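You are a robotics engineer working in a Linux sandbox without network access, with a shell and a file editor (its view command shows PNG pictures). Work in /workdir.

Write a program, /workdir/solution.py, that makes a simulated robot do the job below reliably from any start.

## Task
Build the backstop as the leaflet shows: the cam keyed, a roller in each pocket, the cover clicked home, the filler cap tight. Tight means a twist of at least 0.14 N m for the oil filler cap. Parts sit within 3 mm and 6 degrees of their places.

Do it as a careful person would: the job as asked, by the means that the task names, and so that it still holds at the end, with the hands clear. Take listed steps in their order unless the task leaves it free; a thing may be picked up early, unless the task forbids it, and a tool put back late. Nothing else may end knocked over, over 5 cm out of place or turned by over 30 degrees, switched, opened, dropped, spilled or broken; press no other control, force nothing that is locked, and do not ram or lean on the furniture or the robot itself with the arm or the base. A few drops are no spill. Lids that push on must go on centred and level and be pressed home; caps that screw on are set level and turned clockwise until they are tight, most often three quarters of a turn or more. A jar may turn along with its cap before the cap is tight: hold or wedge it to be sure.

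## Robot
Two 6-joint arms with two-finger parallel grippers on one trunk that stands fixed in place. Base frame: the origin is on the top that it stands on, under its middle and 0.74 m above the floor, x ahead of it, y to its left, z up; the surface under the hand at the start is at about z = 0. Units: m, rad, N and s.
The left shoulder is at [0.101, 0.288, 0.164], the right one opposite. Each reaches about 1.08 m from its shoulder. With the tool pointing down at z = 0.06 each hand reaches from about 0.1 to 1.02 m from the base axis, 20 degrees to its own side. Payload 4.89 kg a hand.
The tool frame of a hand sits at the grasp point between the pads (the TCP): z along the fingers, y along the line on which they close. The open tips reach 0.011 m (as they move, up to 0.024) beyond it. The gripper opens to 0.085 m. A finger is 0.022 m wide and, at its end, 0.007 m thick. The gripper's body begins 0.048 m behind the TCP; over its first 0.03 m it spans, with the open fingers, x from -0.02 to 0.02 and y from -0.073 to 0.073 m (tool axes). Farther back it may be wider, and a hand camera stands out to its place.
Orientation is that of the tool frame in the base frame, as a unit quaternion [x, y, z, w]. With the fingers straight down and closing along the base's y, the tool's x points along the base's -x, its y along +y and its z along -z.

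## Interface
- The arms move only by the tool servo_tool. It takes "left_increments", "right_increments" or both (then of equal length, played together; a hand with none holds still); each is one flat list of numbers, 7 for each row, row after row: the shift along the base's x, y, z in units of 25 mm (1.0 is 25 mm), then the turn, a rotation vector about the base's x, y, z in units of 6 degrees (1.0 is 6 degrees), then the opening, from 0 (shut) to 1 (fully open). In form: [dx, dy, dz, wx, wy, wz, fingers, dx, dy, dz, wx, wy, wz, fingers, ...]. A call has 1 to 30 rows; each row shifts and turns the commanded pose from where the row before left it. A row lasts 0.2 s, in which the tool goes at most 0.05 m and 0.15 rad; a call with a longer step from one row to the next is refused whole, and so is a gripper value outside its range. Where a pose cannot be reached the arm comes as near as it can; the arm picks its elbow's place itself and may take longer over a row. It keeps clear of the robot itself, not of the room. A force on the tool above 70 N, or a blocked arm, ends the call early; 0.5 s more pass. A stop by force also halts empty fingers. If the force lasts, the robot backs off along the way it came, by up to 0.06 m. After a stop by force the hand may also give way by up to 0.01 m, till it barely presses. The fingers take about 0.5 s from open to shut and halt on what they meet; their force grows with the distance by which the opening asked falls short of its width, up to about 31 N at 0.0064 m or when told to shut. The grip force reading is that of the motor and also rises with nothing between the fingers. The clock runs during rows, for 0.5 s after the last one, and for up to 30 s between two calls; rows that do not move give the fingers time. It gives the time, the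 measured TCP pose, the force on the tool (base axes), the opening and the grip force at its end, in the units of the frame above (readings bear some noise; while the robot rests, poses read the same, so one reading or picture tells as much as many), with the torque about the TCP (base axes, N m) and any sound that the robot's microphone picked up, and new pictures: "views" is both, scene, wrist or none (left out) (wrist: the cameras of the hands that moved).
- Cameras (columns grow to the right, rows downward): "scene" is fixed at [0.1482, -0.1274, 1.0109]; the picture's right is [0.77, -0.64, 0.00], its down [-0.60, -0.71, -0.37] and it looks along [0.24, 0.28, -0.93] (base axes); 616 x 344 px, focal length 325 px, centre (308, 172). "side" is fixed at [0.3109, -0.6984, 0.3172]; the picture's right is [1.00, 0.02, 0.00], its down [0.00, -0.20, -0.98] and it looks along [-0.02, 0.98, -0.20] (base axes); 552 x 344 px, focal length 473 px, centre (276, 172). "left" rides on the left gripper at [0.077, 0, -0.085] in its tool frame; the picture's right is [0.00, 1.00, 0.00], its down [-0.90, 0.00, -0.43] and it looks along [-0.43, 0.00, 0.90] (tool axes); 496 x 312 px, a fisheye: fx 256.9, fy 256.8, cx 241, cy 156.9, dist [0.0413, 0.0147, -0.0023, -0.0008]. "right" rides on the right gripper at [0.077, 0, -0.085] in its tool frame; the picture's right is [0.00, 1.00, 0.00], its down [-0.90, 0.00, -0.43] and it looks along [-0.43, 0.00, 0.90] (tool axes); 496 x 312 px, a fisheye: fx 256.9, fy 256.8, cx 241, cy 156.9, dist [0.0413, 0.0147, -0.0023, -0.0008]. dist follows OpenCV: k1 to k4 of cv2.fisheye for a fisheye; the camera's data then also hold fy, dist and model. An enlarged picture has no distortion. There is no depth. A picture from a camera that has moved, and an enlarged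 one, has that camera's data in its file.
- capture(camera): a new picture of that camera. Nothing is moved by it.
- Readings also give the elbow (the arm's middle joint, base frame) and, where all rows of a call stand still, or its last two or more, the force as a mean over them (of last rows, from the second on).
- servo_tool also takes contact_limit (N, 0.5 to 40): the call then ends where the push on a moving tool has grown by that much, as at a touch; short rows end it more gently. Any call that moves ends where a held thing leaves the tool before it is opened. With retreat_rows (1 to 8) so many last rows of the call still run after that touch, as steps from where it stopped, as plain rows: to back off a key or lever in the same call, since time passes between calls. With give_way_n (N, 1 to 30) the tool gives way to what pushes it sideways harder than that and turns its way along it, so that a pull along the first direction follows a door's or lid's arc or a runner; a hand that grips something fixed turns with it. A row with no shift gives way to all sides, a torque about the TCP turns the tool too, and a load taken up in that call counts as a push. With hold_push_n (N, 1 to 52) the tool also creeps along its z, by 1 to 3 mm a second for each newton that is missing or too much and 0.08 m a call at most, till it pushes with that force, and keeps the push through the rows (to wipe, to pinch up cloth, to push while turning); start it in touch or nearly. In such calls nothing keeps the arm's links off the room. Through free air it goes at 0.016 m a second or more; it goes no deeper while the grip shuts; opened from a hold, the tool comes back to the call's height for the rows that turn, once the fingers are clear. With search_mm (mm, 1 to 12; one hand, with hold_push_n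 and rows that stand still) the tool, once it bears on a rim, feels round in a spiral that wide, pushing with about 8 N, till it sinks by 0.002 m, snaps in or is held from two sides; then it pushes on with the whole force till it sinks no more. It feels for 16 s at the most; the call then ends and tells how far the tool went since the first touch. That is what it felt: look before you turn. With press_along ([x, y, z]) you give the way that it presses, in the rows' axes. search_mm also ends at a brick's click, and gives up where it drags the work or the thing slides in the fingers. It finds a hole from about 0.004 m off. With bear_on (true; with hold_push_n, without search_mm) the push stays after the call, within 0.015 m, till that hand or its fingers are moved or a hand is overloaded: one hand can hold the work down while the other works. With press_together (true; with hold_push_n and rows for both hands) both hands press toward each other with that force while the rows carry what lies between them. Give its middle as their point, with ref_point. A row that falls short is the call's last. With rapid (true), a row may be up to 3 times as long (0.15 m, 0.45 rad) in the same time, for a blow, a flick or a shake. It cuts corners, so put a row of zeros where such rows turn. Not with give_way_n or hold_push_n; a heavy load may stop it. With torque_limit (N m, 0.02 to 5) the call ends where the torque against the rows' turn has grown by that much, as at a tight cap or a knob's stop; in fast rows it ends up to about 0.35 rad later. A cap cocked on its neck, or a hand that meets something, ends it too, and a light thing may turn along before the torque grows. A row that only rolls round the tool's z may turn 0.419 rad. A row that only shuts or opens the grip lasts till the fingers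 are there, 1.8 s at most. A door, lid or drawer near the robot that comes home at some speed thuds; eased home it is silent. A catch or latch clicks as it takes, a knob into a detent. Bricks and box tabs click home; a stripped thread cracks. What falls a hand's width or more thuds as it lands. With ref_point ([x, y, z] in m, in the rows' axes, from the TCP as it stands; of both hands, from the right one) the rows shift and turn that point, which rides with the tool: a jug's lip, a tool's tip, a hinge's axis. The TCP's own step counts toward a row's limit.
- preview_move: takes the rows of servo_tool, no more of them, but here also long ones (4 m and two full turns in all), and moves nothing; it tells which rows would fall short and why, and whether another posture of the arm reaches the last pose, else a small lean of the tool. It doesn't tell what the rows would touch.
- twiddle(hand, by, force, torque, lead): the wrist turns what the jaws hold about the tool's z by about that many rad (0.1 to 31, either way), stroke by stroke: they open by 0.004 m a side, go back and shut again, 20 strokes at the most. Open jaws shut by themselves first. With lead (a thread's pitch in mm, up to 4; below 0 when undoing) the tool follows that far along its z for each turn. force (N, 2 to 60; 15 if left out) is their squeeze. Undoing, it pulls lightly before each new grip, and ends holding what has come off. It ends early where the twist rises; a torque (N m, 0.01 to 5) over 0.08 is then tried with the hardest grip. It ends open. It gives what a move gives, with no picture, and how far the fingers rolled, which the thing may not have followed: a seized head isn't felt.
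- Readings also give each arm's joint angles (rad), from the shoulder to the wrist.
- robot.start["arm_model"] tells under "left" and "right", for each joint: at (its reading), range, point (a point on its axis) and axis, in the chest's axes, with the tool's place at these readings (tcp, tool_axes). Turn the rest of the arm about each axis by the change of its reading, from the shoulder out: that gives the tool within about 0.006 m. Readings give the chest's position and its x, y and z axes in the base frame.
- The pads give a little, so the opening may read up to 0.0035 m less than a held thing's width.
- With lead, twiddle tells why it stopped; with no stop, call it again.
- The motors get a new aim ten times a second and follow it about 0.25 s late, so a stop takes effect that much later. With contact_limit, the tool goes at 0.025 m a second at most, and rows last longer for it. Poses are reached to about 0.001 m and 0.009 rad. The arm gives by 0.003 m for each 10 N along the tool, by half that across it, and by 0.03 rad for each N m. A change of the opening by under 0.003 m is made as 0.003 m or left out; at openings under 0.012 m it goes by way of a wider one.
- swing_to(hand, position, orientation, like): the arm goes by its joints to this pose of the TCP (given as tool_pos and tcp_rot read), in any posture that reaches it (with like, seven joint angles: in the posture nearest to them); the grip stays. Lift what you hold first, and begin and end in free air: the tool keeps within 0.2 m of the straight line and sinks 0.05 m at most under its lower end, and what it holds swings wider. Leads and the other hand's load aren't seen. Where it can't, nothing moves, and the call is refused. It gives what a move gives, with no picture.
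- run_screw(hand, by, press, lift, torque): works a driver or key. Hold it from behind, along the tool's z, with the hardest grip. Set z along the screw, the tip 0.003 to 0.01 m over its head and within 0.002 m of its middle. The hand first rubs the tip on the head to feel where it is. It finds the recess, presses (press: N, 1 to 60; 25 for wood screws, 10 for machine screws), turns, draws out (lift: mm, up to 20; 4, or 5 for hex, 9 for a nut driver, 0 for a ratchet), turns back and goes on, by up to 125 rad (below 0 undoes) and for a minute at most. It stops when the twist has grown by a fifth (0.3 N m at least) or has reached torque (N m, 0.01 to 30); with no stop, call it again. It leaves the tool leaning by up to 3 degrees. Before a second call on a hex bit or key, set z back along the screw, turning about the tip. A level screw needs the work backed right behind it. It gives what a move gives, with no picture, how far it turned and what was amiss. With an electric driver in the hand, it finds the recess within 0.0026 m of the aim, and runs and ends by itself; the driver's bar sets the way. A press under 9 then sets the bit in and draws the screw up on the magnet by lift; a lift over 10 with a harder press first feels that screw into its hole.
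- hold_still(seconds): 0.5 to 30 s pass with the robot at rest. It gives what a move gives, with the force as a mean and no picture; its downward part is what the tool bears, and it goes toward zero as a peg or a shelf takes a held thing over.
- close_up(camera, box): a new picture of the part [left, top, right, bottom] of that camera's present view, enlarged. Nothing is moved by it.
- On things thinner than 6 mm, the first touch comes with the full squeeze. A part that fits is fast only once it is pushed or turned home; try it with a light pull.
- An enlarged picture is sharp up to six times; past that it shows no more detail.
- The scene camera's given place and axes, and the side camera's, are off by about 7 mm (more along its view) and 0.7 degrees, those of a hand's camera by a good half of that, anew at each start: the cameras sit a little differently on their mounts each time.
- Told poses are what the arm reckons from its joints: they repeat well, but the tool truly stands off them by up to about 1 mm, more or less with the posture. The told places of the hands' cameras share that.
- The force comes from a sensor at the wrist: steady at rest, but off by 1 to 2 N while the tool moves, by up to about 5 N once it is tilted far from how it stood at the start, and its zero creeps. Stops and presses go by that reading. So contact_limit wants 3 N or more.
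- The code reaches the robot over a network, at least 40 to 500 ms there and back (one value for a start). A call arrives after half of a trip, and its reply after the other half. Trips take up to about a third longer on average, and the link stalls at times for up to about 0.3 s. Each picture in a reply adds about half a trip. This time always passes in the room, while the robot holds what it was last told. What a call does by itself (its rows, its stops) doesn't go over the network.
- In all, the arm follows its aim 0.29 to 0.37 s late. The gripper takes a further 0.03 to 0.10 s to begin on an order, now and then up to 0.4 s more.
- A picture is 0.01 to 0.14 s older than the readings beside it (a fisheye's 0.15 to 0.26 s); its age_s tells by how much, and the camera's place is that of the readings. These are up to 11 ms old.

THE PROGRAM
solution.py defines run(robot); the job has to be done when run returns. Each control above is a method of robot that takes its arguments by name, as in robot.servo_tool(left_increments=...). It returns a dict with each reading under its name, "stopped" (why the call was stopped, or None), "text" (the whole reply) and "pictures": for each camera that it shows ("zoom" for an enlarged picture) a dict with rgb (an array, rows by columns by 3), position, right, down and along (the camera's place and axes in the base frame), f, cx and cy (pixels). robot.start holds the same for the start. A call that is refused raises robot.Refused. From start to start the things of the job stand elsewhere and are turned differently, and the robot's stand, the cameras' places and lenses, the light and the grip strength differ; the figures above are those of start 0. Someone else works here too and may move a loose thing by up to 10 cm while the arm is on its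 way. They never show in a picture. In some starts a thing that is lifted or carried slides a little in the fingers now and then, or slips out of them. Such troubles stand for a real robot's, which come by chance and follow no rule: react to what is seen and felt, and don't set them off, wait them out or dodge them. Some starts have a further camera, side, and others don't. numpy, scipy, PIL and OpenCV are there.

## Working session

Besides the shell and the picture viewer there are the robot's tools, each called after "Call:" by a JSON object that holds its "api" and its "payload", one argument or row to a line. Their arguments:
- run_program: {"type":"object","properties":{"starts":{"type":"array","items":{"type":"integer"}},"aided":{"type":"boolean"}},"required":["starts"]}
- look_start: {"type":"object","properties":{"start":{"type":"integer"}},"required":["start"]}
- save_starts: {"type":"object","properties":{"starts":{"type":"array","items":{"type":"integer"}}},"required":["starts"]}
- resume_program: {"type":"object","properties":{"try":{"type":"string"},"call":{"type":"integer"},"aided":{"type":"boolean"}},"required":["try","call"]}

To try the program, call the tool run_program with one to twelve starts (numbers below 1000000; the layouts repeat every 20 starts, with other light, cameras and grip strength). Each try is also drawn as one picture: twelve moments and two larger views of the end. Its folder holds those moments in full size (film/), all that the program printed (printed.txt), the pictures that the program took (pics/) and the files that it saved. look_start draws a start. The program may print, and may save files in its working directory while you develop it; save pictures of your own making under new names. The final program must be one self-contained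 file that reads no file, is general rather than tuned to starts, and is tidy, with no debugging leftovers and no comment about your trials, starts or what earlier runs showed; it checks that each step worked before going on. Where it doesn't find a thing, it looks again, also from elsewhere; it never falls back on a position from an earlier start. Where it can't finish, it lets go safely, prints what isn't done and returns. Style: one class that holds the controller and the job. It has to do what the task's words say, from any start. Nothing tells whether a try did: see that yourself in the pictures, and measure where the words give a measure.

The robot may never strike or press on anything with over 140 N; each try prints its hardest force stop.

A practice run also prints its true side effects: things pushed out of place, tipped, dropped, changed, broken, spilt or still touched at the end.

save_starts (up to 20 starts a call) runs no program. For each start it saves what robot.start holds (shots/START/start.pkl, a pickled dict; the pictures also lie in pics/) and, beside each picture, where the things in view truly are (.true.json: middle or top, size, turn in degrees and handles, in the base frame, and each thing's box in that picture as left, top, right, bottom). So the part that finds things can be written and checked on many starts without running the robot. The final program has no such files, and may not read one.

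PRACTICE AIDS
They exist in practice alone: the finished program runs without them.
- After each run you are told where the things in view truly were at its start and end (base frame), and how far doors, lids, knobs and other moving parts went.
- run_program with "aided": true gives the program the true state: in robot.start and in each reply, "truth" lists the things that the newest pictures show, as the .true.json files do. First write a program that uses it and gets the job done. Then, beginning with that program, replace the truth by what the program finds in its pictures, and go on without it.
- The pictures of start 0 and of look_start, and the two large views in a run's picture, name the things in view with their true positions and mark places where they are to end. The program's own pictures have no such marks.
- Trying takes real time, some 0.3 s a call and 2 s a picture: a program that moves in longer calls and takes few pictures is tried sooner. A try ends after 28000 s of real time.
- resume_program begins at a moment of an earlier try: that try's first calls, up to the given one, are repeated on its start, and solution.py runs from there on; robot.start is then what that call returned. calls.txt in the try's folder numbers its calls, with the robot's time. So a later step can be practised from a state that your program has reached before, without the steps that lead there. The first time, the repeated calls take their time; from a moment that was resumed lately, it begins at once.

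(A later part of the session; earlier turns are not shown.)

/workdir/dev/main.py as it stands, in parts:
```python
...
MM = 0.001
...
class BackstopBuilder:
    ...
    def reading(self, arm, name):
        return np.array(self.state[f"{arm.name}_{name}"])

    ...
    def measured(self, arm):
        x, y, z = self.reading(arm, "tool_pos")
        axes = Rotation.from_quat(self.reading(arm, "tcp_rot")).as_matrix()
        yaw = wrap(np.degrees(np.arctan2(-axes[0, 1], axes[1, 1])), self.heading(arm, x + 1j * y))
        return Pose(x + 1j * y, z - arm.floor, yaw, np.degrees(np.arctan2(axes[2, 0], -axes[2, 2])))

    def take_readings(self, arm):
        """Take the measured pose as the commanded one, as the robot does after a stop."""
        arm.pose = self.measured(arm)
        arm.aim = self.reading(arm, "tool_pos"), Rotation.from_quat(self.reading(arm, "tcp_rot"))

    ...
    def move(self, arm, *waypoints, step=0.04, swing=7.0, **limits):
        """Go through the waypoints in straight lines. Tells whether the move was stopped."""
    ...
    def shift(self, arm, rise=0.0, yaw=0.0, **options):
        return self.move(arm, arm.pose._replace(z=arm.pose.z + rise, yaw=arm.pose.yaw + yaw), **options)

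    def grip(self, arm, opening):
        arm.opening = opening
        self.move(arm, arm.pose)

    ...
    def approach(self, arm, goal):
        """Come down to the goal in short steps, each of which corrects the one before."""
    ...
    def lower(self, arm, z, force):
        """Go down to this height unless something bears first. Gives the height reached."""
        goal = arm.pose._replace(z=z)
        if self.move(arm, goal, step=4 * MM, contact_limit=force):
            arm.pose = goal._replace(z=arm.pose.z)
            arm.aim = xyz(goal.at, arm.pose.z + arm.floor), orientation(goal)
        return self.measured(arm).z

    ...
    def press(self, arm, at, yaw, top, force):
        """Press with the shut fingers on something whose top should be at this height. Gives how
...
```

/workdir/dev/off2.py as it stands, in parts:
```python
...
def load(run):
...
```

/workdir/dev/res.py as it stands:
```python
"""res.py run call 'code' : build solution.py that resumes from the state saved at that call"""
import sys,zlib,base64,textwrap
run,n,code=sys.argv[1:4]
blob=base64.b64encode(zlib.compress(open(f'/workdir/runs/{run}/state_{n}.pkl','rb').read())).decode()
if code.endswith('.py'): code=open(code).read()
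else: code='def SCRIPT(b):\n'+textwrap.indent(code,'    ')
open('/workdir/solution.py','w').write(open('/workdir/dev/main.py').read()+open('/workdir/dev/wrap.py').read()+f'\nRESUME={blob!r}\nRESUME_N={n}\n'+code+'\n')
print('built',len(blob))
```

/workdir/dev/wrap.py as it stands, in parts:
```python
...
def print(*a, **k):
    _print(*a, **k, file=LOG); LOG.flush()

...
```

Call:
{"api": "resume_program", "payload": {
  "try": "023_start215",
  "call": 445,
  "aided": true
}}

```text
start 215: the program ran to its end; ended at 825 s after 84 calls; force stops 0; side effects: none; picture: runs/026_start215/film.png
truly, at the start (base frame, m): star cam middle [0.166, 0.188, 0.017], turned 174.0 degrees; black shaft key middle [0.38, 0.115, 0.022], turned -90.0 degrees; clutch roller middle [0.209, -0.019, 0.013], turned -167.0 degrees; clutch roller middle [0.217, 0.119, 0.013], turned 172.0 degrees; clutch roller middle [0.211, 0.084, 0.013], turned 154.0 degrees; clutch roller middle [0.234, -0.087, 0.013], turned -24.0 degrees; clutch roller middle [0.41, -0.118, 0.013], turned -2.0 degrees; backstop cover middle [0.344, 0.204, 0.014], turned -60.0 degrees; oil filler cap middle [0.158, -0.194, 0.012], turned -40.0 degrees; backstop leaflet middle [0.571, 0.022, 0.133], turned -82.0 degrees; wire brush middle [0.61, 0.395, 0.02], turned -110.0 degrees; masking tape middle [0.59, -0.405, 0.013], turned -90.0 degrees
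truly, at the end (base frame, m): backstop cover middle [0.34, -0.005, 0.058], turned -94.0 degrees; oil filler cap middle [0.34, -0.005, 0.075], turned 11.0 degrees; backstop leaflet middle [0.571, 0.022, 0.133], turned -82.0 degrees
```

```bash
cd /workdir/runs; cat 026*/log.txt | cut -c1-420
```

```text
['stopped', 'text', 'clock', 'left_tool_pos', 'left_tcp_rot', 'left_ft_force', 'left_mean force', 'left_torque', 'left_opening', 'left_grip_force', 'left_joint angles', 'left_elbow', 'right_tool_pos', 'right_tcp_rot', 'right_ft_force', 'right_mean force', 'right_torque', 'right_opening', 'right_grip_force', 'right_joint angles', 'right_elbow', 'chest position', 'chest axes', 'truth', 'pictures', 'arm_model']
before [('cover', [0.34, -0.005, 0.058], -61.0, 0, {}), ('r cap', [0.34, -0.005, 0.075], 62.0, 0, {})]
   [374] heard: pop
"t_grip_force: 0.0\nright_joint angles: [-2.833, 0.007, 0.0, 0.595, 0.602, 1.573, -0.393]\nright_elbow: [0.0589, -0.4281, 0.589]\nleft joints allow a turn about the tool's z of: [5.411, -0.698]\nchest position: [-0.0, 0.0, 0.1639]\nchest axes: [[1.0, 0.0, 0.0], [0.0, 1.0, 0.0], [0.0, 0.0, 1.0]]\nheard: pop"
gripped [('cover', [0.34, -0.005, 0.058], -61.0, 0, {}), ('r cap', [0.34, -0.005, 0.075], 62.0, 0, {})]
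opened [('cover', [0.34, -0.005, 0.058], -61.0, 0, {}), ('r cap', [0.34, -0.005, 0.075], 62.0, 0, {})]
press -0.00016800919578043028
pressed [('cover', [0.34, -0.005, 0.058], -61.0, 0, {}), ('r cap', [0.34, -0.005, 0.075], 62.0, 0, {})]
2.7 [0.14 0.17 0.16 0.18 0.19 0.15] [-0.7  2.   8.7] 102.0
twisted [('cover', [0.34, -0.005, 0.058], -71.0, 0, {}), ('r cap', [0.34, -0.005, 0.075], 39.0, 0, {})]
5.5 [0.24 0.28 0.29 0.19 0.25 0.17] [-2.2  1.7 13.3] 101.0
twisted [('cover', [0.34, -0.005, 0.058], -80.0, 0, {}), ('r cap', [0.34, -0.005, 0.075], 24.0, 0, {})]
8.5 [0.39 0.39 0.4  0.29 0.33 0.32] [-3.1  3.2 18. ] 100.3
twisted [('cover', [0.34, -0.005, 0.058], -94.0, 0, {}), ('r cap', [0.34, -0.005, 0.075], 11.0, 0, {})]
end [('cover', [0.34, -0.005, 0.058], -94.0, 0, {}), ('r cap', [0.34, -0.005, 0.075], 11.0, 0, {})]
[456] t=824 end
```

```bash
cd /workdir/dev; cat > x3.py <<'E'
def SCRIPT(b):
    arm = b.arms[0]; b.take_readings(arm); arm.opening = 0.039; b.stack = 0.093
    def truth(tag):
        o = b.robot.capture(camera='left')
        print(tag, [(t['name'][-5:], t['centre'], t.get('yaw'), t.get('tilt')) for t in o['truth'] if 'cover' in t['name'] or 'cap' in t['name']])
    def f(tag):
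        b.state = b.robot.hold_still(seconds=0.5); print(tag, round(b.measured(arm).z * 1000, 1), b.reading(arm, 'ft_force'), b.reading(arm, 'opening'))
    b.grip(arm, 0.0); f('grip')
    for k in range(3):
        b.shift(arm, rise=1.6 * MM); f('pull')
    truth('pulled')
    for k in range(10):
        b.shift(arm, rise=-1.6 * MM); f('push')
    truth('pushed')
    b.shift(arm, rise=11.2 * MM); f('neutral')
    for k in range(8):
        b.shift(arm, rise=1.6 * MM); f('pull')
    truth('pulled')
E
python res.py 023_start215 372 x3.py
```

```text
built 11448
```

Call:
{"api": "resume_program", "payload": {
  "try": "023_start215",
  "call": 445,
  "aided": true
}}

```text
start 215: the program ran to its end; ended at 770 s after 49 calls; force stops 0; side effects: stop filler is still touched; picture: runs/027_start215/film.png
truly, at the start (base frame, m): star cam middle [0.166, 0.188, 0.017], turned 174.0 degrees; black shaft key middle [0.38, 0.115, 0.022], turned -90.0 degrees; clutch roller middle [0.209, -0.019, 0.013], turned -167.0 degrees; clutch roller middle [0.217, 0.119, 0.013], turned 172.0 degrees; clutch roller middle [0.211, 0.084, 0.013], turned 154.0 degrees; clutch roller middle [0.234, -0.087, 0.013], turned -24.0 degrees; clutch roller middle [0.41, -0.118, 0.013], turned -2.0 degrees; backstop cover middle [0.344, 0.204, 0.014], turned -60.0 degrees; oil filler cap middle [0.158, -0.194, 0.012], turned -40.0 degrees; backstop leaflet middle [0.571, 0.022, 0.133], turned -82.0 degrees; wire brush middle [0.61, 0.395, 0.02], turned -110.0 degrees; masking tape middle [0.59, -0.405, 0.013], turned -90.0 degrees
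truly, at the end (base frame, m): backstop cover middle [0.34, -0.005, 0.071], turned -61.0 degrees; oil filler cap middle [0.34, -0.005, 0.088], turned 62.0 degrees; backstop leaflet middle [0.571, 0.022, 0.133], turned -82.0 degrees
```

```bash
cd /workdir/runs; cat 027*/log.txt | cut -c1-220
```

```text
   [373] heard: pop
grip 101.5 [ 1.4 -0.2  0.1] 0.0295
pull 102.9 [ 0.8  0.5 -0.8] 0.0295
pull 104.3 [ 0.5  0.6 -1.5] 0.0295
pull 105.8 [ 0.9  0.6 -1.7] 0.0295
pulled [('cover', [0.34, -0.005, 0.062], -61.0, 0), ('r cap', [0.34, -0.005, 0.08], 62.0, 0)]
push 104.2 [ 0.2  0.5 -1.7] 0.0295
push 103.0 [ 0.6  0.6 -0.9] 0.0295
push 102.8 [0.6 0.3 2.4] 0.0295
push 102.8 [-0.3  1.3  7.6] 0.0295
push 102.7 [-1.1  2.1 10.4] 0.0295
push 102.6 [-2.4  3.4 15.7] 0.0295
push 102.6 [-2.8  4.2 18.1] 0.0295
push 102.2 [-4.   4.4 22.8] 0.0295
push 101.1 [-3.6  4.7 22.9] 0.0295
push 101.1 [-4.1  5.3 26.4] 0.0295
pushed [('cover', [0.34, -0.005, 0.058], -61.0, 0), ('r cap', [0.34, -0.005, 0.075], 62.0, 0)]
neutral 101.1 [ 0.5  0.6 -0.9] 0.0295
pull 102.5 [ 0.7  0.7 -1.7] 0.0295
pull 104.3 [ 0.6  0.6 -2.1] 0.0295
pull 105.6 [ 0.3  0.6 -2. ] 0.0295
pull 107.1 [ 0.5  0.7 -1.9] 0.0295
pull 108.9 [ 0.5  0.4 -1.9] 0.0295
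pull 110.4 [ 0.4  0.2 -1.7] 0.0295
pull 112.2 [ 0.3  0.  -2.3] 0.0295
pull 113.9 [ 0.7  0.1 -2.1] 0.0295
pulled [('cover', [0.34, -0.005, 0.071], -61.0, 0), ('r cap', [0.34, -0.005, 0.088], 62.0, 0)]
[421] t=770 end
```

```bash
cd /workdir/dev; cat > x3.py <<'E'
def SCRIPT(b):
    arm = b.arms[0]; b.take_readings(arm); arm.opening = 0.0; b.stack = 0.093
    def truth(tag):
        o = b.robot.capture(camera='left')
        print(tag, [(t['name'][-5:], t['centre'], t.get('yaw'), t.get('tilt')) for t in o['truth'] if 'cover' in t['name'] or 'cap' in t['name']])
    def f(tag):
        print(tag, round(b.measured(arm).z * 1000, 1), b.reading(arm, 'ft_force'), b.reading(arm, 'opening'))
    def pull(n):
        for k in range(n):
            b.shift(arm, rise=1.6 * MM); f('pull')
            if 'pop' in b.state['text']: return True
    z0 = arm.pose.z
    pull(12); truth('pulled')
    for up in (0.003, 0.012):
        b.move(arm, arm.pose._replace(z=z0 + up)); f('up')
        b.move(arm, arm.pose._replace(z=z0), step=0.003); f('down')
        for k in range(5):
            b.shift(arm, rise=-3 * MM); f('push')
        b.move(arm, arm.pose._replace(z=z0)); f('neutral')
        pull(3)
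    b.move(arm, arm.pose._replace(z=z0)); b.grip(arm, 0.04); b.shift(arm, rise=0.03)
    print('press', b.press(arm, arm.housing, arm.pose.yaw, 86.8 * MM, 38)[0]); truth('pressed')
    b.grip(arm, 0.04); b.approach(arm, arm.pose._replace(z=0.108)); b.move(arm, arm.pose._replace(z=z0)); b.grip(arm, 0.0); pull(3)
E
python res.py 023_start215 372 x3.py
```

```text
built 11448
```

Call:
{"api": "resume_program", "payload": {
  "try": "023_start215",
  "call": 436,
  "aided": true
}}

```text
start 215: the program ran to its end; ended at 754 s after 49 calls; force stops 0; side effects: stop filler is still touched; picture: runs/028_start215/film.png
truly, at the start (base frame, m): star cam middle [0.166, 0.188, 0.017], turned 174.0 degrees; black shaft key middle [0.38, 0.115, 0.022], turned -90.0 degrees; clutch roller middle [0.209, -0.019, 0.013], turned -167.0 degrees; clutch roller middle [0.217, 0.119, 0.013], turned 172.0 degrees; clutch roller middle [0.211, 0.084, 0.013], turned 154.0 degrees; clutch roller middle [0.234, -0.087, 0.013], turned -24.0 degrees; clutch roller middle [0.41, -0.118, 0.013], turned -2.0 degrees; backstop cover middle [0.344, 0.204, 0.014], turned -60.0 degrees; oil filler cap middle [0.158, -0.194, 0.012], turned -40.0 degrees; backstop leaflet middle [0.571, 0.022, 0.133], turned -82.0 degrees; wire brush middle [0.61, 0.395, 0.02], turned -110.0 degrees; masking tape middle [0.59, -0.405, 0.013], turned -90.0 degrees
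truly, at the end (base frame, m): star cam middle [0.339, -0.005, 0.035], turned -90.0 degrees; black shaft key middle [0.327, -0.005, 0.042], turned -90.0 degrees; clutch roller middle [0.369, -0.006, 0.031], turned 12.0 degrees; clutch roller middle [0.316, -0.021, 0.031], turned 156.0 degrees; clutch roller middle [0.348, -0.033, 0.031], turned -132.0 degrees; clutch roller middle [0.349, 0.022, 0.031], turned 43.0 degrees; clutch roller middle [0.317, 0.012, 0.031], turned 68.0 degrees; backstop cover middle [0.34, -0.005, 0.062], turned -60.0 degrees; oil filler cap middle [0.34, -0.005, 0.081], turned -42.0 degrees; backstop leaflet middle [0.571, 0.022, 0.133], turned -82.0 degrees
```

```bash
cd /workdir/runs; cat 028*/log.txt | cut -c1-220
```

```text
pull 101.8 [ 0.5 -0.3 -1.8] 0.0288
pull 101.8 [-1.7 -1.2 -7. ] 0.0288
pull 101.9 [  1.8  -0.9 -11.9] 0.0288
pull 101.9 [ -1.2  -1.6 -17. ] 0.0288
   [377] heard: pop
pull 109.4 [ 0.9  0.1 -1.7] 0.0288
pulled [('cover', [0.341, -0.005, 0.065], -61.0, 0), ('r cap', [0.341, -0.005, 0.084], -43.0, 0)]
up 105.9 [-1.5  0.2  3.3] 0.0288
down 103.1 [0.1 0.8 3.7] 0.0288
push 102.9 [-1.8  2.3 11.4] 0.0288
push 102.8 [-2.9  0.9 18.5] 0.0288
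push 101.5 [-4.6  4.3 23.6] 0.0288
push 101.4 [-5.4  3.  31.4] 0.0288
push 97.8 [-5.6  2.1 30.1] 0.0288
neutral 100.9 [ 0.8 -2.4 -1.9] 0.0283
pull 102.5 [ 0.6 -0.4 -1.8] 0.0283
pull 103.9 [ 0.6 -0.1 -1.3] 0.0283
pull 105.8 [ 0.4  0.  -1.8] 0.0283
up 113.3 [ 0.4  0.7 -1.9] 0.0283
down 102.3 [-0.1  0.1  0.4] 0.0283
push 99.2 [-0.1 -0.7 -0.1] 0.0283
push 99.0 [-1.   1.4  7.6] 0.0283
push 98.9 [-2.8  2.7 15.5] 0.0283
push 98.8 [-4.3  1.3 22.6] 0.0283
push 96.9 [-5.6  2.8 25.1] 0.0283
neutral 100.9 [ 0.  -2.6 -3.2] 0.0283
pull 103.2 [ 0.5  0.2 -1.5] 0.0283
pull 104.7 [ 0.3  0.4 -1.7] 0.0283
pull 106.3 [ 0.   0.1 -1.8] 0.0283
press 0.001231990804219582
pressed [('cover', [0.34, -0.005, 0.058], -60.0, 0), ('r cap', [0.34, -0.005, 0.076], -42.0, 0)]
pull 102.1 [ 0.3  0.4 -1.1] 0.0283
pull 104.6 [ 0.6  0.  -1.5] 0.0283
pull 106.2 [ 0.3  0.  -1.6] 0.0283
[421] t=754 end
```

```bash
cd /workdir/dev; cat > x3.py <<'E'
def SCRIPT(b):
    arm = b.arms[0]; b.take_readings(arm); arm.opening = 0.039; b.stack = 0.093
    def f(tag):
        print(tag, round(b.measured(arm).z * 1000, 1), b.reading(arm, 'ft_force'), b.reading(arm, 'opening'))
    def direct():
        b.grip(arm, 0.037); b.move(arm, arm.pose._replace(z=0.105)); b.lower(arm, 0.075, 38); f('direct'); b.move(arm, arm.pose._replace(z=0.105))
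    def test(up):
        b.grip(arm, 0.066); b.move(arm, arm.pose._replace(z=0.078), step=0.01); b.grip(arm, 0.0); f('hub')
        for k in range(2):
            b.shift(arm, rise=1.6 * MM); f('pull')
        if b.reading(arm, 'ft_force')[2] < -4:
            b.grip(arm, 0.066); b.shift(arm, rise=0.03); return True
        b.shift(arm, rise=up); b.lower(arm, 0.077, 8); f('set'); b.grip(arm, 0.066); b.move(arm, arm.pose._replace(z=0.105))
    b.grip(arm, 0.0)
    for up in (0.002, 0.04, 0.002):
        direct()
        if test(up): break
E
python res.py 023_start215 372 x3.py
```

```text
built 11448
```

Call:
{"api": "resume_program", "payload": {
  "try": "023_start215",
  "call": 445,
  "aided": true
}}

```text
start 215: the program ran to its end; ended at 731 s after 12 calls; force stops 0; side effects: none; picture: runs/029_start215/film.png
truly, at the start (base frame, m): star cam middle [0.166, 0.188, 0.017], turned 174.0 degrees; black shaft key middle [0.38, 0.115, 0.022], turned -90.0 degrees; clutch roller middle [0.209, -0.019, 0.013], turned -167.0 degrees; clutch roller middle [0.217, 0.119, 0.013], turned 172.0 degrees; clutch roller middle [0.211, 0.084, 0.013], turned 154.0 degrees; clutch roller middle [0.234, -0.087, 0.013], turned -24.0 degrees; clutch roller middle [0.41, -0.118, 0.013], turned -2.0 degrees; backstop cover middle [0.344, 0.204, 0.014], turned -60.0 degrees; oil filler cap middle [0.158, -0.194, 0.012], turned -40.0 degrees; backstop leaflet middle [0.571, 0.022, 0.133], turned -82.0 degrees; wire brush middle [0.61, 0.395, 0.02], turned -110.0 degrees; masking tape middle [0.59, -0.405, 0.013], turned -90.0 degrees
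truly, at the end (base frame, m): backstop cover middle [0.34, -0.005, 0.058], turned -61.0 degrees; oil filler cap middle [0.34, -0.005, 0.075], turned 62.0 degrees; backstop leaflet middle [0.571, 0.022, 0.133], turned -82.0 degrees
```

```bash
cd /workdir/runs; cat 029*/log.txt | cut -c1-220
```

```text
   [373] heard: pop
   [376] heard: snap
direct 94.7 [-0.1  2.   5. ] 0.0331
hub 77.6 [-0.1  0.2  3.5] 0.0528
pull 77.6 [ 1.1 -0.9 -2.3] 0.0528
pull 77.6 [ 1.9 -1.5 -8.8] 0.0528
[384] t=731 end
```

```bash
cd /workdir; ls shots | tr '\n' ' '; python - <<'E'
import json,glob,numpy as np
for s in sorted(glob.glob('shots/*'),key=lambda p:int(p.split('/')[1])):
    T={}
    for f in glob.glob(s+'/pics/*.true.json'):
        d=json.load(open(f)); d=d if isinstance(d,list) else d.get('things',d)
        for t in d: T[(t['name'],tuple(t['centre']))]=t
    key=[t for t in T.values() if 'key' in t['name']]
    for t in T.values():
        if t.get('tilt',0)>3: print(s,t['name'],t['centre'],t['yaw'],t['tilt'],'key',key and key[0]['centre'])
E
ls runs | grep -E "start(38|69|48|18|8|9)$"
```

```text
0 1 10 11 12 13 14 15 16 17 18 19 2 3 4 5 6 7 8 9 shots/8 oil filler cap [0.287, -0.173, 0.012] 42.0 41 key [0.43, 0.115, 0.022]
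shots/9 oil filler cap [0.471, 0.167, 0.012] 18.0 41 key [0.43, 0.215, 0.022]
shots/18 clutch roller [0.473, 0.13, 0.006] -95.0 90 key [0.43, 0.115, 0.022]
015_start38
016_start48
016_start69
```

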